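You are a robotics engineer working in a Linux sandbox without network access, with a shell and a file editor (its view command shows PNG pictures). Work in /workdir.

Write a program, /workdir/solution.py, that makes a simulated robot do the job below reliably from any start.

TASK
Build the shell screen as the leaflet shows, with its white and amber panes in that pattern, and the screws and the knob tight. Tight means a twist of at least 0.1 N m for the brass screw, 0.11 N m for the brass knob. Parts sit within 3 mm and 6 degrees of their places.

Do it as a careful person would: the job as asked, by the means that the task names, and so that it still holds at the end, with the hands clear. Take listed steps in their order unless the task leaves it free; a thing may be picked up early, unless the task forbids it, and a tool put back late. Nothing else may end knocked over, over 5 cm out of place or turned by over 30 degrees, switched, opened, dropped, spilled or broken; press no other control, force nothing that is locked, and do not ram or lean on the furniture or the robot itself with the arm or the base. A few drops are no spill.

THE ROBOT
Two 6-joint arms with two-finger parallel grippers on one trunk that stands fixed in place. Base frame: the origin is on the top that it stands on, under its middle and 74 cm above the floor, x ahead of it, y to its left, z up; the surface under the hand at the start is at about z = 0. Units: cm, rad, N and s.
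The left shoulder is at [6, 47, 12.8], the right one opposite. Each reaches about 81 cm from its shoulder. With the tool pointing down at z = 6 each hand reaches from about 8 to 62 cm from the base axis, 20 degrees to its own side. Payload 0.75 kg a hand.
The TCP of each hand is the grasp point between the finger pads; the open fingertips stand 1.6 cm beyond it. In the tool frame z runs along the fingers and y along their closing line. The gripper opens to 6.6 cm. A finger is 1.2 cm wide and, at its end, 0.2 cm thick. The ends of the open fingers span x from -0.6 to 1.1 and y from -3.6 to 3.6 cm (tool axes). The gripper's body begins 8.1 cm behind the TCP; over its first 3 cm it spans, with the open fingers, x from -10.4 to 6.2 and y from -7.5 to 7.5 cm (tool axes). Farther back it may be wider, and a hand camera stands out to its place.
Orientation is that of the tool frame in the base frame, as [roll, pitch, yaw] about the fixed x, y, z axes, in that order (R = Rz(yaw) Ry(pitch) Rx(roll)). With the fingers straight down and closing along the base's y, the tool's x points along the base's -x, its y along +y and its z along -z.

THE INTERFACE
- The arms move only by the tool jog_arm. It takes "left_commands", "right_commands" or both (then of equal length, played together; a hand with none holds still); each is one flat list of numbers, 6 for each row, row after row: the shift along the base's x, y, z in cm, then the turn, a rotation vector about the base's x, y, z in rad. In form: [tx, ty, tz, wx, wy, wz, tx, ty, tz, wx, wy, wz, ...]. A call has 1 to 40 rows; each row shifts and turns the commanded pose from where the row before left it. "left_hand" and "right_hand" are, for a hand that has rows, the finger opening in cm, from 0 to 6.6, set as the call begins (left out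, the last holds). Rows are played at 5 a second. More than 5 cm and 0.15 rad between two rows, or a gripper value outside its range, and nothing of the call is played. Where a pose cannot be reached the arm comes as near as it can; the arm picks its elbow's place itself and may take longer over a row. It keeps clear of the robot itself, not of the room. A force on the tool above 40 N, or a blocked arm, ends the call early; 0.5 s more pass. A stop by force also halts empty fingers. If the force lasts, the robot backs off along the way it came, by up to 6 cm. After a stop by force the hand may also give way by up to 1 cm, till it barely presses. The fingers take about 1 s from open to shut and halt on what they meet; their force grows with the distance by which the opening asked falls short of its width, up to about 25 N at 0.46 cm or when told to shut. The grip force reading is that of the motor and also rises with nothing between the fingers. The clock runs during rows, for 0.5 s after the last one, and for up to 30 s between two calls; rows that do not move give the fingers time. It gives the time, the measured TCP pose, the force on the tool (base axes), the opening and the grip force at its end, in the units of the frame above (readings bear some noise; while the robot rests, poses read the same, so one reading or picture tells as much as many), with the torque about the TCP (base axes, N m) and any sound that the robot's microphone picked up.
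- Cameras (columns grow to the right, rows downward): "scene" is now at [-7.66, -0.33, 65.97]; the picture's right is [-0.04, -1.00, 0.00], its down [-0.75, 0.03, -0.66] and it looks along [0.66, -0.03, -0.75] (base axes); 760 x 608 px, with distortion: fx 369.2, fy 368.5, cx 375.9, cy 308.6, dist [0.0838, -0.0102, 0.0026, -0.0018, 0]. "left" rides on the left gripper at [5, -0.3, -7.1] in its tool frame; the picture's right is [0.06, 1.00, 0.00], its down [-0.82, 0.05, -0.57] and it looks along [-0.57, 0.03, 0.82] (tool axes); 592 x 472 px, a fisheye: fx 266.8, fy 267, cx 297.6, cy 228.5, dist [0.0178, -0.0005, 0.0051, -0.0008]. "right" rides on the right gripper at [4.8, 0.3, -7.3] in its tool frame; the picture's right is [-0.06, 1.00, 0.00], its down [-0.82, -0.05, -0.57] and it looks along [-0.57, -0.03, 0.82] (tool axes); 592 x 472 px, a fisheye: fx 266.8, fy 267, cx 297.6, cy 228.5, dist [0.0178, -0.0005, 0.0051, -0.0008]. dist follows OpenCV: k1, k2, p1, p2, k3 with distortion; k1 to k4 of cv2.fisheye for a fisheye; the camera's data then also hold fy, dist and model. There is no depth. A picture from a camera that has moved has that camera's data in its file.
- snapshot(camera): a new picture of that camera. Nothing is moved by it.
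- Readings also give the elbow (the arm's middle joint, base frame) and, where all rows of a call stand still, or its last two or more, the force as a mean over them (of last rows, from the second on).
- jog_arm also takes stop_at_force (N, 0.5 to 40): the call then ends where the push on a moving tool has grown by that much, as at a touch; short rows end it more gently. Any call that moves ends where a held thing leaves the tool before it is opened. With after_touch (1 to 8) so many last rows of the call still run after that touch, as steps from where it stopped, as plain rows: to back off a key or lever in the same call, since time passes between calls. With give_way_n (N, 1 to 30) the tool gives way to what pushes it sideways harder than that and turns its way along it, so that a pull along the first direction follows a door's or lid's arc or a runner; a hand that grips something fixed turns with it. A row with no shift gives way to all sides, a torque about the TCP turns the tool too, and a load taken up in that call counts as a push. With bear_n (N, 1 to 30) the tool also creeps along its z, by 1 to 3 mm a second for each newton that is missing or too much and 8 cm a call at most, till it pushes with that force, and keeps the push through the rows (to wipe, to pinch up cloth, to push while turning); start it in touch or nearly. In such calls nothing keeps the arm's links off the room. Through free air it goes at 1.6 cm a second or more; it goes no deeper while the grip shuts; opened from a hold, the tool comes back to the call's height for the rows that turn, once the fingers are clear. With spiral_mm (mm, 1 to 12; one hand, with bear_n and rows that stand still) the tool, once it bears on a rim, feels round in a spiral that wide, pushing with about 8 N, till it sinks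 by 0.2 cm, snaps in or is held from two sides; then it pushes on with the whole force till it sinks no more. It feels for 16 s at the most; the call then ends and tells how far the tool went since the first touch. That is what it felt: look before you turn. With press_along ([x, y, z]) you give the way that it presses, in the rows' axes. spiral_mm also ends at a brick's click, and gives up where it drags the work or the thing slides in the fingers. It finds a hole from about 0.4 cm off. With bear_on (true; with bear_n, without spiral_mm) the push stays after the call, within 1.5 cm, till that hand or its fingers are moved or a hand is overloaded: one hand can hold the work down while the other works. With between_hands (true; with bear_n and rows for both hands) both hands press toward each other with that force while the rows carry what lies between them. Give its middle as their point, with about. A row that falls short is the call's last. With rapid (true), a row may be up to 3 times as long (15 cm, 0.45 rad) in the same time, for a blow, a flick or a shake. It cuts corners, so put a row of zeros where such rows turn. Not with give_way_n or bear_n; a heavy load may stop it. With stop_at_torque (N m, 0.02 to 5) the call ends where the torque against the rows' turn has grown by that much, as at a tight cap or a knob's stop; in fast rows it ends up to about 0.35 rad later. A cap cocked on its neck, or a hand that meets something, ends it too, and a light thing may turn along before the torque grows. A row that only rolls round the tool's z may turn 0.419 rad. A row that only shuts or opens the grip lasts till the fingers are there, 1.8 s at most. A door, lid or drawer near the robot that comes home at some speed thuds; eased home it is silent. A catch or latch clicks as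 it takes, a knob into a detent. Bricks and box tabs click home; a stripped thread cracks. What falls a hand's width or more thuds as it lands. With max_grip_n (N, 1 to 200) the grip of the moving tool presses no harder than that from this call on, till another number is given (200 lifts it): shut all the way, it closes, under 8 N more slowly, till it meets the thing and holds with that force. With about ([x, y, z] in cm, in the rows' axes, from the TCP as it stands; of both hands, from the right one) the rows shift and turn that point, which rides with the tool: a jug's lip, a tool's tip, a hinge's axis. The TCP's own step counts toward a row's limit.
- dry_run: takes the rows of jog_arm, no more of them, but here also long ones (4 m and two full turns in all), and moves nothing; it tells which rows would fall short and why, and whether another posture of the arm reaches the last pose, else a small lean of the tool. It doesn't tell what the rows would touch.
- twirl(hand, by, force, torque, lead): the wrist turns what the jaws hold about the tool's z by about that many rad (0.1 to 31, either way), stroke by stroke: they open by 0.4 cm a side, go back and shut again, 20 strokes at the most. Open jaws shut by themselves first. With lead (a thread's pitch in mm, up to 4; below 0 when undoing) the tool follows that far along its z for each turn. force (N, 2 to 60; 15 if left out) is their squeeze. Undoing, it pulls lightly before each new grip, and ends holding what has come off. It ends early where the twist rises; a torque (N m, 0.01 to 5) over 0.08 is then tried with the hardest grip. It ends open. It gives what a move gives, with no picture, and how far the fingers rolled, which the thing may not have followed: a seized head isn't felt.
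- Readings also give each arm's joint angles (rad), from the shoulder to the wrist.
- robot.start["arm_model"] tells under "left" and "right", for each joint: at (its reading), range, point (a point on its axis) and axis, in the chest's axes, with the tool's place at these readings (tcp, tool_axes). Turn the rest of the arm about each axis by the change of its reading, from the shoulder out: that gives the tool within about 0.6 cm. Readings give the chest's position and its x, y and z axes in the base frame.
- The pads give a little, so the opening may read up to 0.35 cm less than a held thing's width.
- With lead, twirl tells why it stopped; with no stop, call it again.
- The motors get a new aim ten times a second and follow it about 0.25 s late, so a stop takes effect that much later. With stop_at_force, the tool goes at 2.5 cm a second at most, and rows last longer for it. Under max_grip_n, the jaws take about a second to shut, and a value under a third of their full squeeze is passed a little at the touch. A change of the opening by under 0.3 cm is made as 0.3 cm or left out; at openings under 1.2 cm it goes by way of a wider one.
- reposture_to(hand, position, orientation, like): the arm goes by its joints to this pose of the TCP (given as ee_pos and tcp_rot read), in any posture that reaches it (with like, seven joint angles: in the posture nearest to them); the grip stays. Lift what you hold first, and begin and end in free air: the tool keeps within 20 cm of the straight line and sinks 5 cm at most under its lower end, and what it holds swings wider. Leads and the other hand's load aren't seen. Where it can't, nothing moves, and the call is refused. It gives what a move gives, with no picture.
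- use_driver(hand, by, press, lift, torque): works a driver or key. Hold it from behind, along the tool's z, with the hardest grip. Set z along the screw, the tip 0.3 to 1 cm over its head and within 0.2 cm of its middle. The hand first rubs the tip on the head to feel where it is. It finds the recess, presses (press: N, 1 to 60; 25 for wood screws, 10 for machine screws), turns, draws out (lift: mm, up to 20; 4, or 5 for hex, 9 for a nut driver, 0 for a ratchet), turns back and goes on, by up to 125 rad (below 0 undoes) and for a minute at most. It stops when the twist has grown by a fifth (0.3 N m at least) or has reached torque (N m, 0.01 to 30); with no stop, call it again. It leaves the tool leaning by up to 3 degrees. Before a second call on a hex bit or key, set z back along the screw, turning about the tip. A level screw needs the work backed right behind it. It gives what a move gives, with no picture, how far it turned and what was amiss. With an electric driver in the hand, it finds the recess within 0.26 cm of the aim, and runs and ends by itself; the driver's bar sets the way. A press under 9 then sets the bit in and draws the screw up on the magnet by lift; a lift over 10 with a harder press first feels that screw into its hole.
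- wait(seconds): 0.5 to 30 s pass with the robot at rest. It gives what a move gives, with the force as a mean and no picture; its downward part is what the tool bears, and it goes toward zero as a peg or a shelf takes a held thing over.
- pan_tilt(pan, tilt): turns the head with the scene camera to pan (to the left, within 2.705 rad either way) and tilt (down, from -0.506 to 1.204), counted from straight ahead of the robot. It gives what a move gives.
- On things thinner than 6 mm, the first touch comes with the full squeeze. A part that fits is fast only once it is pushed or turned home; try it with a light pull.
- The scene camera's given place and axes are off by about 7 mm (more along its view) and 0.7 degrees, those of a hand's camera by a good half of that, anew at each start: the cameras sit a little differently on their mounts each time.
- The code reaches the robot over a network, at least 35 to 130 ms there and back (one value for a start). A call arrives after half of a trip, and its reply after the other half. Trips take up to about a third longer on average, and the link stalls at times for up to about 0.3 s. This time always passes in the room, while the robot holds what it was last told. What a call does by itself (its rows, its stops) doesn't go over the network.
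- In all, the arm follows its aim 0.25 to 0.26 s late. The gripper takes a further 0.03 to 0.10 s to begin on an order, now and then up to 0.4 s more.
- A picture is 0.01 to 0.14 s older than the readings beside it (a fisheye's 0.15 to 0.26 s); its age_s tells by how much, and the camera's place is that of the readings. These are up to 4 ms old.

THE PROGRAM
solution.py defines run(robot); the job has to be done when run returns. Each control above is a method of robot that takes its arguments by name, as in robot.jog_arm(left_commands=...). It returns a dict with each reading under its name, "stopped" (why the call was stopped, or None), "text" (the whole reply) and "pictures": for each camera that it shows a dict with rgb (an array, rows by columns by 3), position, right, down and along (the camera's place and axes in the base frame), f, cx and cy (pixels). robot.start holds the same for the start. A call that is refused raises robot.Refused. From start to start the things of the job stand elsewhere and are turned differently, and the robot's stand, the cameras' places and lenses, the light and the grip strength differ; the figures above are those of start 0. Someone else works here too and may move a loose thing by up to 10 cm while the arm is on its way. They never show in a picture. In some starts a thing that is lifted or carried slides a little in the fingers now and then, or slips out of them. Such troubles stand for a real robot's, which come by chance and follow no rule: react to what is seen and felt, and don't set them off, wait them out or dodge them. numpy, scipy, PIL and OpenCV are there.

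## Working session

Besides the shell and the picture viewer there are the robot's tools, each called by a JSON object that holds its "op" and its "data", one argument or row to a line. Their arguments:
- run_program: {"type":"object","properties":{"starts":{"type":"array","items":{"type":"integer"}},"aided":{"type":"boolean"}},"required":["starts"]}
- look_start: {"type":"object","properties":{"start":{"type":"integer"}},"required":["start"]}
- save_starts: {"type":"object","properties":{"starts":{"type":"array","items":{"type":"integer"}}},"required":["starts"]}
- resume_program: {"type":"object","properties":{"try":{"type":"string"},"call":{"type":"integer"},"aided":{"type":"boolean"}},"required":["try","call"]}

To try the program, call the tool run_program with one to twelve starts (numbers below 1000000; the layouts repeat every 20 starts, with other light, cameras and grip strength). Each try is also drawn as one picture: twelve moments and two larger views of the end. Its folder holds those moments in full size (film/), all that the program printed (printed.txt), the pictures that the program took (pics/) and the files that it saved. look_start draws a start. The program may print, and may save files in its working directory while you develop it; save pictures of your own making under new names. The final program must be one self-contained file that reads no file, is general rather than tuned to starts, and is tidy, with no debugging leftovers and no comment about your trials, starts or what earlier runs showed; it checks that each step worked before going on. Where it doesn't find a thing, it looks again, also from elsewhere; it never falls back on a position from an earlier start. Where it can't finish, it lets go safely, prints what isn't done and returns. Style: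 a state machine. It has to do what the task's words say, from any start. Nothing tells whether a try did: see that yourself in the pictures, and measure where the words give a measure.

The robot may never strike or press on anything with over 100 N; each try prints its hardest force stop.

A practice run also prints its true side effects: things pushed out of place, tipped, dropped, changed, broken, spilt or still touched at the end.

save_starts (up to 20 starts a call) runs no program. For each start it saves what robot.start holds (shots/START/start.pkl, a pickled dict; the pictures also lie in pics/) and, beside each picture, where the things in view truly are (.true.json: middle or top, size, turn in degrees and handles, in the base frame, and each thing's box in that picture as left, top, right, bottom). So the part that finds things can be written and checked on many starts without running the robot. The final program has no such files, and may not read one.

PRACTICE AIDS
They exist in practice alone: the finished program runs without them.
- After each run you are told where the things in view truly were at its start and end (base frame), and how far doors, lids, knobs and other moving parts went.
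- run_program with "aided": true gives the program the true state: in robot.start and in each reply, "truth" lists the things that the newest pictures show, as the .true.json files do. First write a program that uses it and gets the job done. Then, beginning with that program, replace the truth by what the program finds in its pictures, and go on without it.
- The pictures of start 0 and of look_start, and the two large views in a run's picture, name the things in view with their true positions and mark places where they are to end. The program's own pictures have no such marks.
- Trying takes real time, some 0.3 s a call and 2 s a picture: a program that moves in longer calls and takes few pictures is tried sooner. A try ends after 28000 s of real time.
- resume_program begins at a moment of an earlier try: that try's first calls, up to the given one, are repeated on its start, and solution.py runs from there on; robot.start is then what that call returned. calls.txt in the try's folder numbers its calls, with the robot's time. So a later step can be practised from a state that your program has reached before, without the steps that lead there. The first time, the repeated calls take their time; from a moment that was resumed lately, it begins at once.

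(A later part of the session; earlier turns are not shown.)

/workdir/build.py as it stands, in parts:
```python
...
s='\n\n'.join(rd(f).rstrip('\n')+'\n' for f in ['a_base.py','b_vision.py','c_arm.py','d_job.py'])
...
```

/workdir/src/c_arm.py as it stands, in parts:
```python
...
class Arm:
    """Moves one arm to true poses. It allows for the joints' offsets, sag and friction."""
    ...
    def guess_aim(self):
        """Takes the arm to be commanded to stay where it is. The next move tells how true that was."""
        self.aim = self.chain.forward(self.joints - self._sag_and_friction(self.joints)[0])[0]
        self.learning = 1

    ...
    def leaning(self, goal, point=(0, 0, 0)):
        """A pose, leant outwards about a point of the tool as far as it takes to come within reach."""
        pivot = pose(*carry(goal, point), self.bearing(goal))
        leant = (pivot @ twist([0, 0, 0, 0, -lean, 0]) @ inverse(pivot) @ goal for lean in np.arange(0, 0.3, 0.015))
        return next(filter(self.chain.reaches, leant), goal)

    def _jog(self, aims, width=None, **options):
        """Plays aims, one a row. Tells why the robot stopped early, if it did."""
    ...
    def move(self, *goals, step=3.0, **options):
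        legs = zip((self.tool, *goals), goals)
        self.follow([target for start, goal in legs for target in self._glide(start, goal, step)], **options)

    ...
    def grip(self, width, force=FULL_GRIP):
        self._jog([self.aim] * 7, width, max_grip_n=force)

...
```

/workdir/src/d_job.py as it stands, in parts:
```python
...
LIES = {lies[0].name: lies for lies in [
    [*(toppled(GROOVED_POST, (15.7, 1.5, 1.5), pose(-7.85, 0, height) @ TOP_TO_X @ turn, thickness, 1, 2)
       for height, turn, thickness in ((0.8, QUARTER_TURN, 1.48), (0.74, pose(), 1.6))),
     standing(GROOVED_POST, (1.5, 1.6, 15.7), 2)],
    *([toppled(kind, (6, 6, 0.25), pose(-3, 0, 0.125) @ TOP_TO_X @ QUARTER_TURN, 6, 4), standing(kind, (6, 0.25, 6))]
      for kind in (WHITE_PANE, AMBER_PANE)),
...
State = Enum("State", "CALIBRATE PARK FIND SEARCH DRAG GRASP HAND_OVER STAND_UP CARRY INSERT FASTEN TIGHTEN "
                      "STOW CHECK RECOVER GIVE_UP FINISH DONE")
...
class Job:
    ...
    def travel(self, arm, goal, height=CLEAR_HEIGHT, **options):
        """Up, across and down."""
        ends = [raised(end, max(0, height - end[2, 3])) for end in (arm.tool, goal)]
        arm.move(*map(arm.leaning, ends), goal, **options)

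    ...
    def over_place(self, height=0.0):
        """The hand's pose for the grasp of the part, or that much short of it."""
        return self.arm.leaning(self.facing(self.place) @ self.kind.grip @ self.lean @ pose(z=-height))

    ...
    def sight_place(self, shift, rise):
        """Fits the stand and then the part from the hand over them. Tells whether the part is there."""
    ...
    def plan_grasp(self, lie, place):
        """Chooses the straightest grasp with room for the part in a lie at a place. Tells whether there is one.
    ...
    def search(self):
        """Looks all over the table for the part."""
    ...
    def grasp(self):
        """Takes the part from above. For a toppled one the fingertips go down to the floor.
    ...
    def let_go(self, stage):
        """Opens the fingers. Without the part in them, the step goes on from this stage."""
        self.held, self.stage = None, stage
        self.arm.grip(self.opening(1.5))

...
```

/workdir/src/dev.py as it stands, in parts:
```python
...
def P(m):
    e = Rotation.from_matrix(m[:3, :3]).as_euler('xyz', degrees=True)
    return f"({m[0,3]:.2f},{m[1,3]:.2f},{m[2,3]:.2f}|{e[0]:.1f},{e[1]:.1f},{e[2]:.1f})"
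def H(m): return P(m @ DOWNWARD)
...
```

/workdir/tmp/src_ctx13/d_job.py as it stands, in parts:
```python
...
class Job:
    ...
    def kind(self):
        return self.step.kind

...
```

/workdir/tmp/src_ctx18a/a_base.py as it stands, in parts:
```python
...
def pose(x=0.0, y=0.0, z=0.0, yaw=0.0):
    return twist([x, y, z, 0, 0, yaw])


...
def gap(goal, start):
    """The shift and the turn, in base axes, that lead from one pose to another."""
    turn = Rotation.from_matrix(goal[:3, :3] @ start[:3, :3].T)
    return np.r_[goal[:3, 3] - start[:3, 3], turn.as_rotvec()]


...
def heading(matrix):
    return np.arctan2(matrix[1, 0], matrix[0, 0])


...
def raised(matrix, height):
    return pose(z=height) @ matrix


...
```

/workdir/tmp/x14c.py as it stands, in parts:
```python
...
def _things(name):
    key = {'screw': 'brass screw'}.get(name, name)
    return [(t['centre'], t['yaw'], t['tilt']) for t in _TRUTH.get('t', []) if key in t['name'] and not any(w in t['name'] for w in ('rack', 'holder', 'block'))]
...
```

```bash
cd /workdir; for r in 055_start9 056_start9; do echo $r; grep -nE "^== .*GRASP" -A14 runs/$r/printed.txt | grep -E "==| T$|grip " | cut -c1-200; done | head -90
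```

```text
055_start9
46:== #730 t=1519 GRASP step 8 amber pane frame (24.08,2.79,0.00|0.0,0.0,3.6)
52-   #736 left -> (5.63,32.35,2.10|0.2,8.4,-109.0) err [-0.03 0.03 -0.00|0.0 0.0 -0.0] F [1.6, 1.5, -1.3] w 6.59 T
53-   #737 left -> (5.64,32.38,1.85|0.2,8.4,-109.0) err [-0.04 -0.09 0.07|-0.1 0.1 0.0] F [-0.2, -0.8, 1.5] w 6.59 T
54-   #738 left -> (5.65,32.42,1.60|0.2,8.4,-109.0) err [-0.06 -0.06 0.10|-0.2 -0.1 0.2] F [1.0, -1.0, 5.9] w 6.59 T
55-   #739 left -> (5.67,32.45,1.36|0.2,8.4,-109.0) err [-0.08 -0.13 0.33|-0.3 0.2 -0.4] F [2.9, 7.4, 18.1] w 6.59 T
56-   #740 grip (0, 12) w 5.97 force 10.3
60-== #742 t=1540 PARK step 8 amber pane frame (24.08,2.79,0.00|0.0,0.0,3.6)
056_start9
74:== #760 t=1532 GRASP step 8 amber pane frame (24.08,2.79,0.00|0.0,0.0,3.6)
79-== #763 t=1535 RECOVER step 8 amber pane frame (24.08,2.79,0.00|0.0,0.0,3.6)
80-   #764 grip (6.6,) w 6.59 force 0.0
81-   #765 grip (6.6,) w 6.47 force 0.0
83-== #767 t=1545 SEARCH step 8 amber pane frame (24.08,2.78,-0.00|0.0,0.0,3.6)
156:== #833 t=1583 GRASP step 8 amber pane frame (24.08,2.78,-0.00|0.0,0.0,3.6)
161-== #836 t=1586 RECOVER step 8 amber pane frame (24.08,2.78,-0.00|0.0,0.0,3.6)
162-   #837 grip (6.6,) w 6.59 force 0.0
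163-   #838 grip (6.6,) w 6.47 force 0.0
165-== #840 t=1596 SEARCH step 8 amber pane frame (24.08,2.78,-0.00|0.0,0.0,3.6)
238:== #906 t=1634 GRASP step 8 amber pane frame (24.08,2.78,-0.00|0.0,0.0,3.6)
243-== #909 t=1637 RECOVER step 8 amber pane frame (24.08,2.78,-0.00|0.0,0.0,3.6)
244-   #910 grip (6.6,) w 6.59 force 0.1
245-   #911 grip (6.6,) w 6.47 force 0.0
247-== #913 t=1647 SEARCH step 8 amber pane frame (24.08,2.78,-0.00|0.0,0.0,3.6)
309:== #966 t=1673 GRASP step 8 amber pane frame (24.08,2.78,-0.00|0.0,0.0,3.6)
315-   #972 left -> (5.93,32.72,2.55|-8.1,8.9,-109.9) err [0.02 0.03 -0.01|-0.0 0.0 -0.0] F [-0.3, -0.8, 0.5] w 6.59 T
316-   #973 left -> (5.91,32.77,2.30|-8.1,8.9,-109.9) err [0.05 -0.07 0.09|-0.2 -0.1 -0.1] F [-0.9, -0.7, -1.7] w 6.59 T
317-   #974 left -> (5.89,32.82,2.06|-8.1,8.9,-109.9) err [0.01 -0.11 0.10|-0.2 -0.1 -0.1] F [-0.3, -0.2, -1.3] w 6.59 T
318-   #975 left -> (5.87,32.87,1.81|-8.1,8.9,-109.9) err [0.05 -0.19 0.31|-0.4 -0.2 0.2] F [-0.8, -0.2, 17.7] w 6.51 T
319-   #976 grip (0, 12) w 0.0 force 17.2
321-== #976 t=1691 RECOVER step 8 amber pane frame (24.08,2.78,-0.00|0.0,0.0,3.6)
322-   #977 grip (1.5,) w 1.48 force 0.0
323-   #978 grip (6.6,) w 6.47 force 0.0
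351:== #997 t=1726 GRASP step 8 amber pane frame (24.09,2.78,-0.00|0.0,0.0,3.6)
358-   #1004 left -> (3.81,32.71,2.16|0.2,0.0,-108.4) err [-0.03 -0.06 0.04|-0.1 0.0 0.0] F [0.5, 0.8, 2.1] w 6.59 T
359-   #1005 left -> (3.81,32.71,1.91|0.2,0.0,-108.4) err [-0.02 -0.13 0.04|-0.1 -0.1 0.1] F [1.5, -1.9, -2.6] w 6.59 T
360-   #1006 left -> (3.81,32.71,1.66|0.2,0.0,-108.4) err [-0.06 -0.14 0.27|-0.2 -0.1 0.1] F [2.4, 4.4, -0.1] w 6.59 T
361-   #1007 grip (0, 12) w 0.0 force 16.5
363-== #1007 t=1745 RECOVER step 8 amber pane frame (24.09,2.78,-0.00|0.0,0.0,3.6)
364-   #1008 grip (1.5,) w 1.48 force 0.0
365-   #1009 grip (6.6,) w 6.47 force 0.1
397:== #1032 t=1780 GRASP step 8 amber pane frame (24.09,2.79,0.00|0.0,-0.0,3.6)
402-   #1037 left -> (6.07,32.19,2.10|0.2,8.2,-108.2) err [-0.03 0.03 0.03|0.0 0.1 -0.0] F [-0.6, -1.5, -1.9] w 6.55 T
403-   #1038 left -> (6.08,32.22,1.85|0.2,8.2,-108.2) err [0.04 0.05 0.02|-0.0 0.1 0.1] F [0.3, -0.3, 1.6] w 6.55 T
404-   #1039 left -> (6.09,32.25,1.60|0.2,8.2,-108.2) err [0.01 0.00 0.09|-0.1 0.1 -0.1] F [0.4, 0.9, 10.5] w 6.55 T
405-   #1040 left -> (6.10,32.29,1.35|0.2,8.2,-108.2) err [-0.01 -0.06 0.33|-0.3 0.1 -0.8] F [1.5, 10.6, 24.5] w 6.55 T
406-   #1041 grip (0, 12) w 5.97 force 10.9
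410-== #1043 t=1799 PARK step 8 amber pane frame (24.09,2.79,0.00|0.0,-0.0,3.6)
511:== #1122 t=1982 GRASP step 9 white pane frame (23.79,2.97,0.00|0.0,-0.0,2.5)
517-   #1127 grip (0, 200) w 0.16 force 22.6
521-== #1129 t=1993 CARRY step 9 white pane frame (23.79,2.97,0.00|0.0,-0.0,2.5)
559:== #1154 t=2041 GRASP step 10 amber pane frame (23.84,3.07,-0.00|0.0,-0.0,2.7)
566-   #1160 grip (0, 200) w 0.16 force 21.8
570-== #1162 t=2054 CARRY step 10 amber pane frame (23.84,3.07,-0.00|0.0,-0.0,2.7)
630:== #1211 t=2156 GRASP step 11 top rail frame (23.22,-2.89,-0.01|0.0,0.0,-16.1)
636-   #1217 grip (0, 200) w 2.46 force 22.3
641-   #1221 grip (4.5,) w 4.45 force 0.1
672:== #1240 t=2210 GRASP step 11 top rail frame (23.23,-2.96,-0.00|0.0,0.0,-15.8)
678-   #1246 grip (0, 200) w 2.46 force 21.4
682-== #1248 t=2222 PARK step 11 top rail frame (23.23,-2.96,-0.00|0.0,0.0,-15.8)
683-== #1248 t=2222 CARRY step 11 top rail frame (23.23,-2.96,-0.00|0.0,0.0,-15.8)
722:== #1270 t=2264 GRASP step 12 screw frame (23.25,-3.03,-0.02|-0.0,0.0,-15.8)
728-   #1275 grip (0, 200) w 0.97 force 22.0
732-== #1277 t=2274 CARRY step 12 screw frame (23.25,-3.03,-0.02|-0.0,0.0,-15.8)
820:== #1344 t=2461 GRASP step 13 screw frame (22.79,-3.22,-0.02|0.0,-0.0,-14.4)
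828-   #1351 grip (0, 200) w 0.97 force 22.0
834-   #1355 grip (3.08,) w 3.08 force 0.2
865:== #1374 t=2519 GRASP step 13 screw frame (22.73,-3.31,0.00|0.0,-0.0,-14.1)
871-   #1380 right -> (37.76,-11.91,1.76|16.9,-8.6,86.2) err [0.08 0.01 0.11|0.0 -0.2 -0.0] F [6.3, 4.0, 4.3] w 1.56 T
872-   #1381 right -> (37.69,-11.87,1.52|16.9,-8.6,86.2) err [0.14 -0.03 0.35|0.0 -0.2 -0.1] F [1.4, -1.4, 3.6] w 1.56 T
873-   #1382 grip (0, 200) w 0.0 force 17.2
875-== #1382 t=2532 RECOVER step 13 screw frame (22.73,-3.31,0.00|0.0,-0.0,-14.1)
876-   #1383 grip (6.6,) w 6.47 force 0.1
877-   #1384 grip (1.5,) w 1.48 force 0.0
879-== #1386 t=2543 SEARCH step 13 screw frame (22.72,-3.31,0.00|0.0,-0.0,-14.1)
901:== #1398 t=2567 GRASP step 13 screw frame (22.72,-3.31,0.00|0.0,-0.0,-14.1)
907-   #1404 right -> (37.16,-11.49,2.01|-0.3,-34.4,96.9) err [0.00 -0.06 0.01|-0.1 0.2 -0.2] F [-0.6, -0.1, -0.8] w 2.61 T
908-   #1405 right -> (37.14,-11.35,1.80|-0.3,-34.4,96.9) err [-0.12 -0.05 0.05|-0.2 0.3 0.0] F [0.7, -0.5, -1.3] w 2.61 T
909-   #1406 right -> (37.13,-11.21,1.60|-0.3,-34.4,96.9) err [0.07 -0.05 0.23|-0.0 -0.0 -0.3] F [-1.9, -1.0, 0.1] w 2.61 T
910-   #1407 grip (0, 200) w 0.97 force 22.1
912-== #1407 t=2582 RECOVER step 13 screw frame (22.72,-3.31,0.00|0.0,-0.0,-14.1)
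913-   #1408 grip (6.6,) w 6.47 force 0.0
914-   #1409 grip (2.4699999999999998,) w 2.46 force 0.0
938:== #1423 t=2617 GRASP step 13 screw frame (22.73,-3.30,0.00|0.0,-0.0,-14.1)
943-   #1428 right -> (37.23,-11.52,1.88|0.0,-34.3,97.6) err [0.08 0.09 -0.01|0.1 0.0 -0.2] F [2.1, 1.0, -1.4] w 1.6 T
944-   #1429 right -> (37.22,-11.38,1.67|0.0,-34.3,97.6) err [0.18 -0.03 0.15|0.2 -0.4 -0.1] F [2.9, 0.9, -0.2] w 1.6 T
945-   #1430 right -> (37.20,-11.24,1.46|0.0,-34.3,97.6) err [0.22 0.08 0.37|0.3 -0.3 -0.2] F [2.2, 2.0, 0.8] w 1.6 T
946-   #1431 grip (0, 200) w 0.97 force 21.6
948-== #1431 t=2630 RECOVER step 13 screw frame (22.73,-3.30,0.00|0.0,-0.0,-14.1)
949-   #1432 grip (6.6,) w 6.47 force 0.1
```

```bash
cd /workdir; cat > tmp/tdstat.py <<'E'
import glob,re
for f in sorted(glob.glob('runs/0[45]*/printed.txt')):
    L=open(f).read().split('\n'); st=None; T=[]
    for i,l in enumerate(L):
        if l.startswith('=='): st=l; T=[]
        elif st and ' GRASP ' in st:
            if l.rstrip().endswith(' T'): T.append(l)
            elif ' grip (' in l and T:
                m=re.search(r'-> \((.*?)\) err \[(.*?)\] F (\[.*?\])',T[-1])
                print(f.split('/')[1], ' '.join(st.split()[4:8]), len(T), m.group(1), m.group(2).split('|')[0], m.group(3), l.split('grip')[1][:24], '|', L[i+1][:45] if not L[i+1].startswith('   ') else '')
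                T=[]
E
python3 tmp/tdstat.py
```

```text
042_start0 step 1 post frame 1 23.59,14.22,3.02|0.1,11.1,-38.2 0.09 -0.15 -0.04 [1.2, -0.5, -1.2]  (0, 200) w 1.53 force 2 | 
043_start0 step 0 white pane 1 12.30,17.85,1.33|-0.1,0.2,-61.2 0.06 -0.15 0.25 [0.9, -2.3, 8.1]  (0, 12) w 5.92 force 11 | 
043_start0 step 1 amber pane 1 17.45,14.81,2.05|-0.1,6.0,-102.8 -0.05 -0.02 -0.04 [2.2, -3.5, 0.3]  (0, 12) w 5.92 force 12 | 
043_start3 step 1 knob frame 1 10.99,-19.75,1.19|-0.2,0.5,131.9 0.01 0.13 0.43 [0.1, -3.3, 11.4]  (0, 200) w 2.46 force 3 | 
045_start0 step 2 white pane 2 30.41,12.08,1.69|0.3,0.2,-73.6 0.08 -0.04 0.33 [2.7, -3.8, 7.2]  (0, 12) w 0.0 force 19. | GRASP: the fingers missed the white pane
045_start0 step 2 white pane 2 31.87,12.95,1.76|-0.2,-0.1,-75.8 0.02 -0.11 0.23 [2.3, -2.5, 3.9]  (0, 12) w 0.0 force 7.1 | GRASP: the fingers missed the white pane
046_start0 step 0 post frame 4 25.44,14.54,1.20|0.0,0.1,-10.9 0.09 -0.11 0.35 [2.1, -1.9, 6.7]  (0, 200) w 1.53 force 2 | 
046_start0 step 2 white pane 4 12.51,17.20,1.34|0.2,0.6,-117.5 -0.11 -0.18 0.27 [-0.9, 2.7, 4.5]  (0, 12) w 5.92 force 12 | 
047_start3 step 13 screw frame 3 13.98,-17.21,1.48|-0.1,-17.0,95.9 0.08 0.08 0.36 [0.2, -4.0, 11.2]  (0, 200) w 0.34 force 3 | 
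048_start3 step 13 screw frame 3 14.04,-17.30,1.55|0.0,-17.1,96.4 0.02 0.04 0.27 [-0.8, -6.8, 13.3]  (0, 200) w 0.34 force 3 | 
052_start15 step 10 amber pane 2 32.40,-5.97,14.50|0.0,-17.2,-16.0 0.69 0.40 0.00 [4.4, -3.1, 0.1]  (5,) w 4.98 force 0.1 | 
052_start19 step 10 amber pane 2 32.38,-6.10,14.50|0.0,-17.2,-17.0 0.58 0.48 0.23 [-1.1, 9.6, -0.5]  (5,) w 5.0 force 0.0 | 
053_start3 step 0 post frame 4 7.71,8.94,1.24|5.8,0.0,-103.3 -0.05 -0.14 0.34 [0.0, 5.3, 4.8]  (0, 200) w 1.51 force 3 | 
053_start3 step 2 white pane 4 16.89,28.56,2.52|-0.3,-19.1,4.1 0.07 -0.06 -0.08 [0.9, -0.5, 0.0]  (0, 12) w 5.94 force 10 | 
053_start3 step 4 white pane 3 40.42,8.43,1.38|0.3,8.5,0.9 0.01 -0.05 0.18 [-2.5, 2.6, -1.5]  (0, 12) w 5.94 force 9. | 
053_start7 step 1 post frame 1 16.08,8.30,1.68|12.9,-0.1,-169.0 0.05 -0.11 0.20 [-1.2, 4.4, -0.3]  (0, 200) w 1.52 force 3 | 
053_start9 step 0 post frame 4 30.40,19.83,3.98|11.2,-0.3,71.9 -0.02 0.05 -0.14 [2.6, -3.5, -0.4]  (0, 200) w 1.56 force 2 | 
053_start9 step 1 post frame 2 28.44,13.70,3.71|-3.1,12.3,80.8 0.15 -0.11 0.31 [-1.5, 2.0, -0.9]  (0, 200) w 1.52 force 2 | 
053_start9 step 2 white pane 2 28.84,18.59,3.28|0.2,-22.4,-102.8 0.13 -0.11 0.22 [3.5, -2.8, 2.2]  (0, 12) w 0.0 force 0.1 | GRASP: the fingers missed the white pane
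053_start9 step 2 white pane 4 28.63,18.38,2.84|0.2,-22.4,-103.2 -0.03 -0.03 -0.09 [0.9, -1.8, -2.0]  (0, 12) w 5.93 force 10 | 
054_start7 step 6 cross bar 3 22.49,-13.42,1.32|-0.7,0.9,-97.4 0.08 0.16 0.27 [2.4, 4.9, 7.0]  (0, 12) w 5.93 force 10 | 
055_start9 step 8 amber pane 4 5.67,32.45,1.36|0.2,8.4,-109.0 -0.08 -0.13 0.33 [2.9, 7.4, 18.1]  (0, 12) w 5.97 force 10 | 
056_start9 step 8 amber pane 4 5.87,32.87,1.81|-8.1,8.9,-109.9 0.05 -0.19 0.31 [-0.8, -0.2, 17.7]  (0, 12) w 0.0 force 17. | GRASP: the fingers missed the amber pane
056_start9 step 8 amber pane 3 3.81,32.71,1.66|0.2,0.0,-108.4 -0.06 -0.14 0.27 [2.4, 4.4, -0.1]  (0, 12) w 0.0 force 16. | GRASP: the fingers missed the amber pane
056_start9 step 8 amber pane 4 6.10,32.29,1.35|0.2,8.2,-108.2 -0.01 -0.06 0.33 [1.5, 10.6, 24.5]  (0, 12) w 5.97 force 10 | 
056_start9 step 13 screw frame 2 37.69,-11.87,1.52|16.9,-8.6,86.2 0.14 -0.03 0.35 [1.4, -1.4, 3.6]  (0, 200) w 0.0 force 17 | GRASP: the fingers missed the screw
056_start9 step 13 screw frame 3 37.13,-11.21,1.60|-0.3,-34.4,96.9 0.07 -0.05 0.23 [-1.9, -1.0, 0.1]  (0, 200) w 0.97 force 2 | GRASP: the fingers missed the screw
056_start9 step 13 screw frame 3 37.20,-11.24,1.46|0.0,-34.3,97.6 0.22 0.08 0.37 [2.2, 2.0, 0.8]  (0, 200) w 0.97 force 2 | GRASP: the fingers missed the screw
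056_start9 step 13 screw frame 3 37.53,-11.11,1.52|-0.1,-34.3,94.5 0.09 -0.05 0.30 [3.2, 1.5, 1.3]  (0, 200) w 0.97 force 2 | GRASP: the fingers missed the screw
056_start9 step 13 screw frame 3 37.68,-11.17,1.46|0.0,-34.3,88.5 -0.03 0.15 0.42 [-0.5, 0.1, 0.3]  (0, 200) w 0.97 force 2 | GRASP: the fingers missed the screw
056_start9 step 13 screw frame 2 37.94,-11.92,1.66|16.9,-8.8,89.9 0.17 -0.05 0.31 [3.1, 1.7, 6.1]  (0, 200) w 0.0 force 16 | GRASP: the fingers missed the screw
056_start9 step 13 screw frame 2 38.06,-11.83,1.58|17.0,-8.8,83.9 0.10 -0.04 0.26 [-1.3, -1.3, 0.0]  (0, 200) w 0.0 force 16 | GRASP: the fingers missed the screw
056_start9 step 13 screw frame 1 37.97,-11.87,1.81|16.7,-8.9,82.3 0.10 -0.01 0.18 [-1.7, -1.8, 1.0]  (0, 200) w 0.0 force 16 | GRASP: the fingers missed the screw
```

```bash
cd /workdir; cat src/x2.py; grep -n "^== #411" runs/053_start3/printed.txt; ls runs/053_start3
```

```text
def _pool(name): return [next(s.kind for s in LEAFLET if s.kind.name == name), *LIES[name], DRIVER_BY_SHAFT]
def _state(job):
    for a in job.arms.values(): a.robot = None
    r = job.robot; job.robot = job.world.robot = None
    cls = (Job, Arm, Calibration, Kinematics, Shape)
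    def enc(o):
        if isinstance(o, cls): return ('obj', type(o).__name__, {k: enc(v) for k, v in vars(o).items() if not (type(o) is Calibration and k == 'arms')})
        if isinstance(o, Kind):
            pool = _pool(o.name)
            return ('kind', o.name, next(i for i, k in enumerate(pool) if k.grip is o.grip), o.side, tuple(o.stand.footprint) if o.stand.shape is None else False, o is job.step.kind, o.symmetry)
        if isinstance(o, View): return ('view',)
        if isinstance(o, dict): return {k: enc(v) for k, v in o.items()}
        if type(o) in (list, tuple): return type(o)(enc(v) for v in o)
        if isinstance(o, Enum): return ('enum', o.name)
        return o
    b = _pk.dumps(enc(job))
    job.robot = job.world.robot = r
    for a in job.arms.values(): a.robot = r
    return b
def _restore(b, robot):
    def dec(o):
        if type(o) is tuple and o and isinstance(o[0], str) and o[0] == 'obj':
            x = object.__new__(globals()[o[1]]); x.__dict__.update({k: dec(v) for k, v in o[2].items()}); return x
        if type(o) is tuple and o and isinstance(o[0], str) and o[0] == 'enum': return State[o[1]]
        if type(o) is tuple and o and isinstance(o[0], str) and o[0] == 'kind':
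            k = _pool(o[1])[o[2]]
            return k if o[5] else k._replace(side=o[3], symmetry=o[6] if len(o) > 6 else k.symmetry, stand=Stand(Footprint(*o[4]) if type(o[4]) is tuple else k.stand.footprint) if o[4] else k.stand)
        if isinstance(o, dict): return {k: dec(v) for k, v in o.items()}
        if type(o) in (list, tuple): return type(o)(dec(v) for v in o)
        return o
    job = dec(_pk.loads(b)); job.robot = job.world.robot = robot; job.world.arms = job.arms
    for a in job.arms.values(): a.robot = robot
    if not hasattr(job, 'kind'): job.kind, job.lean = job.step.kind, np.eye(4)
    return job
_STATES = {}
def _wrap_state(name):
    f = getattr(Job, name)
    def g(job):
        if job.done >= _UNTIL: return State.DONE
        _STATES[_N[0]] = (name, _state(job), getattr(job.earlier, 'n', None))
        print(f'== #{_N[0]} t={job.robot.last["time_s"]:.0f} {name.upper()} step {job.done} {LEAFLET[min(job.done, len(LEAFLET) - 1)].kind.name} frame {P(job.world.frame)}')
        return f(job)
    setattr(Job, name, g)
for _s in State:
    if hasattr(Job, _s.name.lower()): _wrap_state(_s.name.lower())
def run(robot):
    robot = _Spy(robot)
    try:
        if _RESUME:
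            _N[0], name, b, pic = _RESUME
            job = _restore(_zl.decompress(_b64.b64decode(b)), robot)
            job.earlier = None
            if pic:
                n, q = _pk.loads(_b64.b64decode(pic)); keep = _N[0]; _N[0] = n
                job.earlier = View(dict(q, rgb=cv2.imdecode(np.frombuffer(q['rgb'], np.uint8), 1)), job.world.head); _N[0] = keep
            _after_resume(job)
            job.run(State[name.upper()])
        else: Job(robot).run()
    except Exception: _tb.print_exc(file=__import__('sys').stdout)
    _pk.dump(_STATES, open('states.pkl', 'wb'))
    _dump()
def _after_resume(job): pass
596:== #411 t=848 GRASP step 4 white pane frame (23.39,2.97,0.00|0.0,-0.0,15.5)
calls.txt
film
film.png
fits.pkl
pics
printed.txt
solution.py
states.pkl
```

```bash
cd /workdir; cat > src/x15.py <<'E'

# dev: repeated grasps of a flat pane by several ways of touching down
_MODE = ['A']; _bd = Arm.bear_down
def _bear(s, force, way, **o):
    m = _MODE[0]
    if m == 'A': _bd(s, 2, way, **o)
    if m == 'D': _bd(s, 6, way, **o)
    if m == 'B':
        s._jog([s.aim] * 15, bear_n=2, press_along=[0, 0, -1]); s.guess_aim(); print('   touched', H(s.tool), s.robot.last[s.side + '_ft_force'])
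        s.grip(0, o['max_grip_n'])
Arm.bear_down = _bear
def _after_resume(job):
    arm = job.arm; lie = LIES[job.kind.name][0]
    spots = [job.place] * 2 + [pose(11, 26, 0, -np.pi / 2)] * 3 + [pose(12, 19, 0, -1.0)] * 4
    for mode, nxt in zip('ABDABDABA', spots):
        _MODE[0] = mode; print('=== MODE', mode, P(job.place), _things('white pane'))
        try:
            job.grasp(); print('   RESULT', mode, 'ok', _things('white pane'))
            job.place = pose(*nxt[:2, 3], 0, heading(nxt)); job.kind = job.kind._replace(symmetry=4, entry=6)
            goal = job.over_place(); 
            job.travel(arm, arm.leaning(raised(goal, 2)), 22 if np.linalg.norm(gap(goal, arm.tool)[:2]) > 3 else 4); arm.move(raised(goal, 0.1), step=0.6, touching=True)
            job.let_go(State.SEARCH)
        except Trouble as t:
            print('   RESULT', mode, t); arm.grip(6.6)
        arm.guess_aim(); arm.move(arm.leaning(raised(arm.tool, 5)), step=1.5)
        job.sight_place(0.8, 0.1)
        print('   plan', job.plan_grasp(lie, job.place))
    globals()['_UNTIL'] = 0
E
./build.py -r 053_start3 411 -x x15.py
```

```text
resume at grasp earlier 382 radial
```

{"op": "resume_program", "data": {
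  "try": "053_start3",
  "call": 411,
  "aided": true
}}

```text
start 3: the program ran to its end; ended at 848 s after 0 calls; force stops 0; side effects: none; picture: runs/060_start3/film.png
truly, at the start (base frame, cm): screen frame middle [32.9, -2.7, 8.4], turned 91.0 degrees; white pane middle [22.3, 29.7, 3.4], turned -87.0 degrees; amber pane middle [34.2, 30.4, 3.4], turned -87.0 degrees; white pane middle [26.2, 29.9, 3.4], turned -87.0 degrees; amber pane middle [38.2, 30.6, 3.4], turned -87.0 degrees; white pane middle [30.2, 30.1, 3.4], turned -87.0 degrees; amber pane middle [42.2, 30.8, 3.4], turned -87.0 degrees; grooved post middle [26.9, 18.9, 8.3], turned -87.0 degrees; grooved post middle [38.9, 19.6, 8.3], turned -87.0 degrees; cross bar middle [34.6, -29.5, 1.2], turned -90.0 degrees; cross bar middle [29.8, -29.2, 1.2], turned -99.0 degrees; cross bar middle [25.0, -28.8, 1.2], turned -92.0 degrees; top rail middle [33.1, -22.6, 1.9], turned -4.0 degrees; brass screw middle [41.6, -36.2, 1.4], turned -94.0 degrees; brass screw middle [41.4, -39.7, 1.4], turned -94.0 degrees; brass knob middle [41.6, -30.0, 1.8], turned -94.0 degrees
truly, at the end (base frame, cm): screen frame middle [23.4, 3.0, 8.4], turned -165.0 degrees; white pane middle [16.9, 1.2, 6.0], turned -165.0 degrees; amber pane middle [34.2, 30.4, 3.4], turned -87.0 degrees; white pane middle [26.2, 30.0, 3.4], turned -87.0 degrees; amber pane middle [38.2, 30.6, 3.4], turned -87.0 degrees; white pane middle [39.9, 8.1, 0.1], turned -90.0 degrees; amber pane middle [23.4, 3.0, 6.0], turned 14.0 degrees; grooved post middle [20.2, 2.1, 8.9], turned 15.0 degrees; grooved post middle [26.7, 3.8, 8.9], turned 15.0 degrees; cross bar middle [34.6, -29.5, 1.2], turned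 -90.0 degrees; cross bar middle [29.8, -29.2, 1.2], turned -99.0 degrees; cross bar middle [25.0, -28.8, 1.2], turned -92.0 degrees; top rail middle [33.1, -22.6, 1.9], turned -4.0 degrees; brass screw middle [41.6, -36.2, 1.4], turned -94.0 degrees; brass screw middle [41.4, -39.7, 1.4], turned -94.0 degrees; brass knob middle [41.6, -30.0, 1.8], turned -94.0 degrees
Traceback (most recent call last):
  File "solution.py", line 2121, in run
    _after_resume(job)
    ~~~~~~~~~~~~~^^^^^
  File "solution.py", line 2143, in _after_resume
    _MODE[0] = mode; print('=== MODE', mode, P(job.place), _things('white pane'))
                                                           ^^^^^^^
NameError: name '_things' is not defined
calls 411 real 871
```

```bash
cd /workdir; sed -i "s/^_MODE = \['A'\]/_things = _tr\n_MODE = ['A']/" src/x15.py; ./build.py -r 053_start3 411 -x x15.py
```

```text
resume at grasp earlier 382 radial
```

{"op": "resume_program", "data": {
  "try": "053_start3",
  "call": 411,
  "aided": true
}}

```text
start 3: the program ran to its end; ended at 1082 s after 122 calls; force stops 0; side effects: none; picture: runs/061_start3/film.png
truly, at the start (base frame, cm): screen frame middle [32.9, -2.7, 8.4], turned 91.0 degrees; white pane middle [22.3, 29.7, 3.4], turned -87.0 degrees; amber pane middle [34.2, 30.4, 3.4], turned -87.0 degrees; white pane middle [26.2, 29.9, 3.4], turned -87.0 degrees; amber pane middle [38.2, 30.6, 3.4], turned -87.0 degrees; white pane middle [30.2, 30.1, 3.4], turned -87.0 degrees; amber pane middle [42.2, 30.8, 3.4], turned -87.0 degrees; grooved post middle [26.9, 18.9, 8.3], turned -87.0 degrees; grooved post middle [38.9, 19.6, 8.3], turned -87.0 degrees; cross bar middle [34.6, -29.5, 1.2], turned -90.0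 degrees; cross bar middle [29.8, -29.2, 1.2], turned -99.0 degrees; cross bar middle [25.0, -28.8, 1.2], turned -92.0 degrees; top rail middle [33.1, -22.6, 1.9], turned -4.0 degrees; brass screw middle [41.6, -36.2, 1.4], turned -94.0 degrees; brass screw middle [41.4, -39.7, 1.4], turned -94.0 degrees; brass knob middle [41.6, -30.0, 1.8], turned -94.0 degrees
truly, at the end (base frame, cm): screen frame middle [23.4, 4.9, 8.4], turned -156.0 degrees; white pane middle [17.2, 2.1, 6.0], turned -157.0 degrees; amber pane middle [34.2, 31.1, 3.4], turned -87.0 degrees; white pane middle [26.2, 30.7, 3.4], turned -87.0 degrees; amber pane middle [38.2, 31.3, 3.4], turned -87.0 degrees; white pane middle [11.9, 19.3, 0.1], turned 122.0 degrees; amber pane middle [23.3, 4.8, 6.0], turned 25.0 degrees; grooved post middle [20.3, 3.5, 8.9], turned 24.0 degrees; grooved post middle [26.4, 6.2, 8.9], turned 24.0 degrees; cross bar middle [34.6, -29.5, 1.2], turned -90.0 degrees; cross bar middle [29.8, -29.2, 1.2], turned -99.0 degrees; cross bar middle [25.0, -28.8, 1.2], turned -92.0 degrees; top rail middle [33.1, -22.6, 1.9], turned -4.0 degrees; brass screw middle [41.6, -36.2, 1.4], turned -94.0 degrees; brass screw middle [41.4, -39.7, 1.4], turned -94.0 degrees; brass knob middle [41.6, -30.0, 1.8], turned -94.0 degrees
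 [0.3, -4.5, -1.7] w 5.94 T
   #516 grip (6.6,) w 6.61 force 0.1
   #517 left -> (12.25,18.67,7.28|0.2,0.2,-57.1) err [-0.09 0.14 0.01|-0.1 0.2 -0.0] F [-0.5, -1.1, -0.1] w 6.61 
   #518 fit 1 score 0.98 at (11.90,19.23,0.21|0.0,0.1,-56.9) moved [-0.25 0.04 0.21|0.0 0.1 0.4] sd [0.01 0.01 0.03|0.4 0.3 0.2]
   #519 dry every row is in reach
   plan True
=== MODE A (11.90,19.23,0.21|0.0,0.1,-56.9) [([17.2, 2.1, 6.0], -157.0, 180), ([26.2, 30.7, 3.4], -87.0, 0), ([11.9, 19.3, 0.1], 122.0, 90)]
== #519 t=1058 GRASP step 4 white pane frame (23.39,2.97,0.00|0.0,-0.0,15.5)
   #520 left -> (12.09,18.93,5.36|0.0,0.1,-56.9) err [0.07 -0.03 0.09|-0.3 -0.0 -0.1] F [1.3, -0.6, -0.9] w 6.61 
   #521 fit 1 score 0.99 at (11.88,19.22,0.19|0.1,0.2,-56.8) moved [-0.00 -0.02 -0.01|0.0 0.2 0.0] sd [0.01 0.01 0.02|0.4 0.3 0.2]
   #522 left -> (12.07,18.92,3.14|0.1,0.2,-56.8) err [0.04 -0.11 -0.01|-0.0 0.1 0.1] F [0.0, -1.2, -1.3] w 6.61 
   #523 left -> (12.07,18.92,2.34|0.1,0.2,-56.8) err [-0.05 -0.03 -0.10|-0.2 0.1 -0.2] F [0.2, -1.5, -0.5] w 6.61 
   #525 bear_down (12.07,18.92,2.34|0.1,0.2,-56.8) .. (12.07,18.92,2.34|0.1,0.2,-56.8) at (12.13,18.69,1.63|-0.3,-0.6,-57.0) w 5.94 F [1.9, -0.4, 13.9]
   #526 left -> (12.13,18.69,5.63|-0.3,-0.6,-57.0) err [-0.27 0.27 -0.47|0.8 0.4 0.1] F [0.7, -3.9, -0.6] w 5.94 
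   #527 fit 1 score 0.95 at (9.85,21.99,3.79|90.7,-0.3,33.3) moved [-0.01 -0.11 -0.07|-0.5 0.2 0.4] sd [0.01 0.03 0.01|0.3 0.2 0.4]
   #527 find_held held (-3.66,-0.01,-1.37|90.3,-0.4,90.2) 
   RESULT A ok [([17.2, 2.1, 6.0], -157.0, 180), ([26.2, 30.7, 3.4], -87.0, 0), ([11.6, 19.6, 3.6], 123.0, 90)]
   #528 left -> (12.19,18.71,4.15|0.0,-0.0,-57.3) err [-0.10 -0.11 0.06|-0.1 0.2 -0.2] F [0.7, -2.6, -0.7] w 5.94 
   #529 left -> (12.19,18.71,2.25|0.0,-0.0,-57.3) err [-0.02 -0.02 0.01|0.0 0.1 0.1] F [1.3, -1.3, 0.1] w 5.94 T
   #530 grip (6.6,) w 6.61 force 0.2
   #531 left -> (12.14,18.69,7.26|-0.2,0.1,-57.0) err [-0.05 0.24 -0.04|0.2 -0.0 -0.4] F [1.0, -4.1, -0.7] w 6.61 
   #532 fit 1 score 0.99 at (11.87,19.22,0.19|0.1,0.1,-57.0) moved [-0.26 0.01 0.19|0.1 0.1 0.3] sd [0.02 0.01 0.03|0.4 0.3 0.2]
   #533 dry every row is in reach
   plan True
Not done: fit the white pane, fit the cross bar, fit the cross bar, fit the cross bar, fit the amber pane, fit the white pane, fit the amber pane, fit the top rail, fit the screw, fit the screw, tighten a screw with the screwdriver, tighten a screw with the screwdriver, put back the screwdriver, fit the knob
calls 533 real 299
```

```bash
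cd /workdir; grep -nE "MODE|RESULT|bear_down|touched|STOP|heard|plan " runs/061_start3/printed.txt | cut -c1-240; sed -n 1,40p runs/061_start3/printed.txt | cut -c1-200
```

```text
1:=== MODE A (39.96,8.47,0.06|0.2,0.1,0.9) []
7:   #417 bear_down (40.47,8.42,2.20|0.2,8.6,0.9) .. (40.47,8.42,2.20|0.2,8.6,0.9) at (40.60,8.33,1.52|-0.6,8.2,0.9) w 5.94 F [2.4, -0.8, 3.5]
11:   RESULT A ok [([16.9, 1.2, 6.0], -165.0, 180), ([26.2, 30.0, 3.4], -87.0, 0), ([39.8, 8.2, 3.0], -90.0, 89)]
18:   plan True
19:=== MODE B (40.05,8.30,0.04|0.1,-0.0,1.2) [([17.2, 2.1, 6.0], -157.0, 180), ([26.2, 30.7, 3.4], -87.0, 0), ([40.0, 8.0, 0.1], -180.0, 90)]
25:   touched (40.34,8.07,1.55|-1.1,7.4,0.9) [5.9, -6.5, 12.4]
27:   #432 jog_arm STOP stopped in row 5 (left hand): the held thing left the tool; the commanded pose is now the measured one 
29:   RESULT B the left arm was stopped: stopped in row 5 (left hand): the held thing left the tool; the commanded pose is now the measured one
34:   plan True
35:=== MODE D (39.78,8.19,0.07|0.1,0.1,2.8) [([17.2, 2.1, 6.0], -157.0, 180), ([26.2, 30.7, 3.4], -87.0, 0), ([39.8, 7.9, 0.1], -178.0, 90)]
44:   #445 bear_down (40.19,8.27,2.12|0.1,17.2,2.8) .. (40.19,8.27,2.12|0.1,17.2,2.8) at (40.35,8.40,1.47|-0.4,16.6,2.9) w 5.94 F [4.2, -2.8, 9.7]
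48:   RESULT D ok [([17.2, 2.1, 6.0], -157.0, 180), ([26.2, 30.7, 3.4], -87.0, 0), ([39.5, 8.1, 2.9], -178.0, 90)]
55:   plan True
56:=== MODE A (11.00,25.98,0.20|0.1,-0.0,-89.9) [([17.2, 2.1, 6.0], -157.0, 180), ([26.2, 30.7, 3.4], -87.0, 0), ([11.0, 26.1, 0.1], 89.0, 90)]
63:   #460 bear_down (10.97,25.64,2.44|0.2,0.3,-90.0) .. (10.97,25.64,2.44|0.2,0.3,-90.0) at (11.00,25.36,1.95|0.3,-0.5,-90.4) w 0.0 F [-0.3, -1.6, 3.4]
64:   RESULT A the fingers missed the white pane
69:   plan True
70:=== MODE B (13.30,26.11,0.35|0.3,0.4,-90.1) [([17.2, 2.1, 6.0], -157.0, 180), ([26.2, 30.7, 3.4], -87.0, 0), ([13.3, 26.2, 0.1], 89.0, 90)]
77:   touched (13.51,25.41,1.97|0.6,-0.2,-90.3) [0.2, -2.0, 4.8]
79:   RESULT B the fingers missed the white pane
84:   plan True
85:=== MODE D (11.92,26.14,0.31|0.4,0.7,-90.3) [([17.2, 2.1, 6.0], -157.0, 180), ([26.2, 30.7, 3.4], -87.0, 0), ([11.9, 26.2, 0.1], 89.0, 90)]
93:   #483 bear_down (11.90,25.71,2.44|0.4,0.7,-90.2) .. (11.90,25.71,2.44|0.4,0.7,-90.2) at (11.80,25.47,1.68|0.4,-0.1,-90.4) w 5.94 F [-1.9, 8.0, 22.0]
97:   RESULT D ok [([17.2, 2.1, 6.0], -157.0, 180), ([26.2, 30.7, 3.4], -87.0, 0), ([11.8, 26.7, 3.5], 89.0, 90)]
104:   plan True
105:=== MODE A (11.85,19.31,0.20|0.0,0.1,-57.1) [([17.2, 2.1, 6.0], -157.0, 180), ([26.2, 30.7, 3.4], -87.0, 0), ([11.9, 19.4, 0.1], 122.0, 90)]
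111:   #497 bear_down (12.02,18.97,2.34|0.1,0.2,-57.2) .. (12.02,18.97,2.34|0.1,0.2,-57.2) at (12.20,18.75,1.61|0.1,-0.2,-57.4) w 5.94 F [1.4, 0.8, 3.8]
115:   RESULT A ok [([17.2, 2.1, 6.0], -157.0, 180), ([26.2, 30.7, 3.4], -87.0, 0), ([11.6, 19.7, 3.9], 122.0, 90)]
122:   plan True
123:=== MODE B (11.82,19.22,0.19|0.1,0.1,-57.1) [([17.2, 2.1, 6.0], -157.0, 180), ([26.2, 30.7, 3.4], -87.0, 0), ([11.9, 19.3, 0.1], 122.0, 90)]
129:   touched (11.99,18.58,1.65|-0.4,-0.8,-57.5) [0.6, -1.8, 11.0]
134:   RESULT B ok [([17.2, 2.1, 6.0], -157.0, 180), ([26.2, 30.7, 3.4], -87.0, 0), ([11.6, 19.7, 3.5], 122.0, 90)]
141:   plan True
142:=== MODE A (11.90,19.23,0.21|0.0,0.1,-56.9) [([17.2, 2.1, 6.0], -157.0, 180), ([26.2, 30.7, 3.4], -87.0, 0), ([11.9, 19.3, 0.1], 122.0, 90)]
148:   #525 bear_down (12.07,18.92,2.34|0.1,0.2,-56.8) .. (12.07,18.92,2.34|0.1,0.2,-56.8) at (12.13,18.69,1.63|-0.3,-0.6,-57.0) w 5.94 F [1.9, -0.4, 13.9]
152:   RESULT A ok [([17.2, 2.1, 6.0], -157.0, 180), ([26.2, 30.7, 3.4], -87.0, 0), ([11.6, 19.6, 3.6], 123.0, 90)]
159:   plan True
=== MODE A (39.96,8.47,0.06|0.2,0.1,0.9) []
== #411 t=848 GRASP step 4 white pane frame (23.39,2.97,0.00|0.0,-0.0,15.5)
   #412 left -> (40.99,8.46,5.18|0.2,8.7,1.0) err [0.13 0.03 0.08|-0.2 -0.0 -0.0] F [-3.7, 3.4, -2.4] w 6.55 
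   #413 fit 1 score 1.00 at (39.89,8.42,0.05|0.2,0.1,0.9) moved [-0.07 -0.05 -0.01|-0.0 -0.0 -0.1] sd [0.01 0.01 0.02|0.4 0.3 0.2]
   #414 left -> (40.59,8.41,3.00|0.2,8.6,0.9) err [0.08 -0.04 0.03|0.1 -0.1 0.1] F [7.7, -6.4, 0.1] w 6.55 
   #415 left -> (40.47,8.42,2.20|0.2,8.6,0.9) err [-0.00 0.05 -0.10|0.1 0.2 -0.0] F [4.1, -4.1, 0.3] w 6.55 
   #417 bear_down (40.47,8.42,2.20|0.2,8.6,0.9) .. (40.47,8.42,2.20|0.2,8.6,0.9) at (40.60,8.33,1.52|-0.6,8.2,0.9) w 5.94 F [2.4, -0.8, 3.5]
   #418 left -> (40.60,8.33,5.52|-0.6,8.2,0.9) err [-0.11 0.19 -1.08|0.7 0.6 -0.0] F [9.5, -9.4, 0.0] w 5.94 
   #419 fit 1 score 0.97 at (36.82,8.41,3.08|90.7,-0.5,90.9) moved [0.00 -0.05 0.08|0.1 -0.0 0.4] sd [0.01 0.03 0.01|0.3 0.2 0.4]
   #419 find_held held (-3.40,0.00,-1.89|82.0,-0.4,90.0) 
   RESULT A ok [([16.9, 1.2, 6.0], -165.0, 180), ([26.2, 30.0, 3.4], -87.0, 0), ([39.8, 8.2, 3.0], -90.0, 89)]
   #420 left -> (39.97,7.89,4.16|-0.0,8.6,-89.1) err [-0.19 -0.34 0.52|-0.6 -0.6 0.3] F [4.1, -7.9, 2.5] w 5.94 
   #421 left -> (39.97,7.89,2.26|-0.0,8.6,-89.1) err [-0.12 -0.25 0.75|-0.5 -0.5 0.4] F [-9.3, 10.1, -1.0] w 5.94 T
   #422 grip (6.6,) w 6.58 force 0.0
   #423 left -> (40.14,7.82,7.83|0.8,8.2,-88.9) err [-0.10 0.24 -0.76|0.8 0.7 -0.1] F [1.6, -1.4, -3.0] w 6.58 
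   #424 fit 1 score 0.98 at (40.05,8.30,0.04|0.1,-0.0,1.2) moved [0.08 -0.17 0.04|0.1 -0.0 0.2] sd [0.01 0.01 0.03|0.4 0.4 0.2]
   #425 dry every row is in reach
   plan True
=== MODE B (40.05,8.30,0.04|0.1,-0.0,1.2) [([17.2, 2.1, 6.0], -157.0, 180), ([26.2, 30.7, 3.4], -87.0, 0), ([40.0, 8.0, 0.1], -180.0, 90)]
== #425 t=876 GRASP step 4 white pane frame (23.39,2.97,0.00|0.0,-0.0,15.5)
   #426 left -> (40.63,8.30,5.16|0.1,8.6,1.2) err [0.13 -0.06 0.33|-0.3 -0.2 -0.0] F [-7.0, 7.5, -2.9] w 6.61 
   #427 fit 1 score 0.98 at (39.96,8.34,0.14|0.1,-0.0,1.1) moved [-0.09 0.05 0.10|-0.0 0.0 -0.0] sd [0.01 0.01 0.02|0.4 0.4 0.2]
   #428 left -> (40.21,8.34,3.08|0.1,8.6,1.1) err [0.19 -0.00 -0.03|-0.1 0.0 0.1] F [1.8, -1.5, -0.8] w 6.61 
   #429 left -> (40.09,8.34,2.29|0.1,8.6,1.1) err [-0.02 -0.03 -0.00|-0.2 -0.1 0.0] F [-1.2, 2.0, -3.4] w 6.61 
   touched (40.34,8.07,1.55|-1.1,7.4,0.9) [5.9, -6.5, 12.4]
   #431 grip (0, 12) w 5.94 force 9.8
   #432 jog_arm STOP stopped in row 5 (left hand): the held thing left the tool; the commanded pose is now the measured one 
   #432 left -> (40.34,8.26,5.53|-1.0,7.4,1.3) err [-0.37 0.33 -2.01|0.9 1.1 -0.2] F [-1.7, 2.2, -1.0] w 4.14 
   RESULT B the left arm was stopped: stopped in row 5 (left hand): the held thing left the tool; the commanded pose is now the measured one
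   #433 grip (6.6,) w 6.61 force 0.0
   #434 left -> (40.00,8.59,8.53|-0.1,8.3,1.2) err [-0.14 0.06 -0.33|0.3 0.4 0.2] F [-3.0, 3.1, -2.8] w 6.61 
   #435 fit 1 score 0.98 at (39.78,8.19,0.07|0.1,0.1,2.8) moved [-0.18 -0.15 -0.06|-0.0 0.1 1.7] sd [0.02 0.01 0.04|0.4 0.4 0.3]
   #436 dry every row is in reach
   plan True
=== MODE D (39.78,8.19,0.07|0.1,0.1,2.8) [([17.2, 2.1, 6.0], -157.0, 180), ([26.2, 30.7, 3.4], -87.0, 0), ([39.8, 7.9, 0.1], -178.0, 90)]
== #436 t=897 GRASP step 4 white pane frame (23.39,2.97,0.00|0.0,-0.0,15.5)
   #437 left -> (41.04,8.25,5.05|0.1,17.3,2.8) err [0.03 -0.04 -0.09|0.2 0.0 -0.5] F [2.5, -1.8, -0.7] w 6.61 
   #438 fit 1 score 1.00 at (39.82,8.26,0.01|0.1,0.0,2.8) moved [0.05 0.06 -0.06|0.0 -0.0 -0.1] sd [0.01 0.01 0.02|0.4 0.4 0.2]
   #439 left -> (40.42,8.28,2.89|0.1,17.2,2.8) err [0.01 -0.02 -0.11|-0.2 -0.2 0.0] F [0.6, -0.3, -1.7] w 6.61 
   #440 left -> (40.19,8.27,2.12|0.1,17.2,2.8) err [-0.07 0.11 -0.19|0.2 0.1 0.1] F [-6.8, 6.9, -2.5] w 6.61 
```

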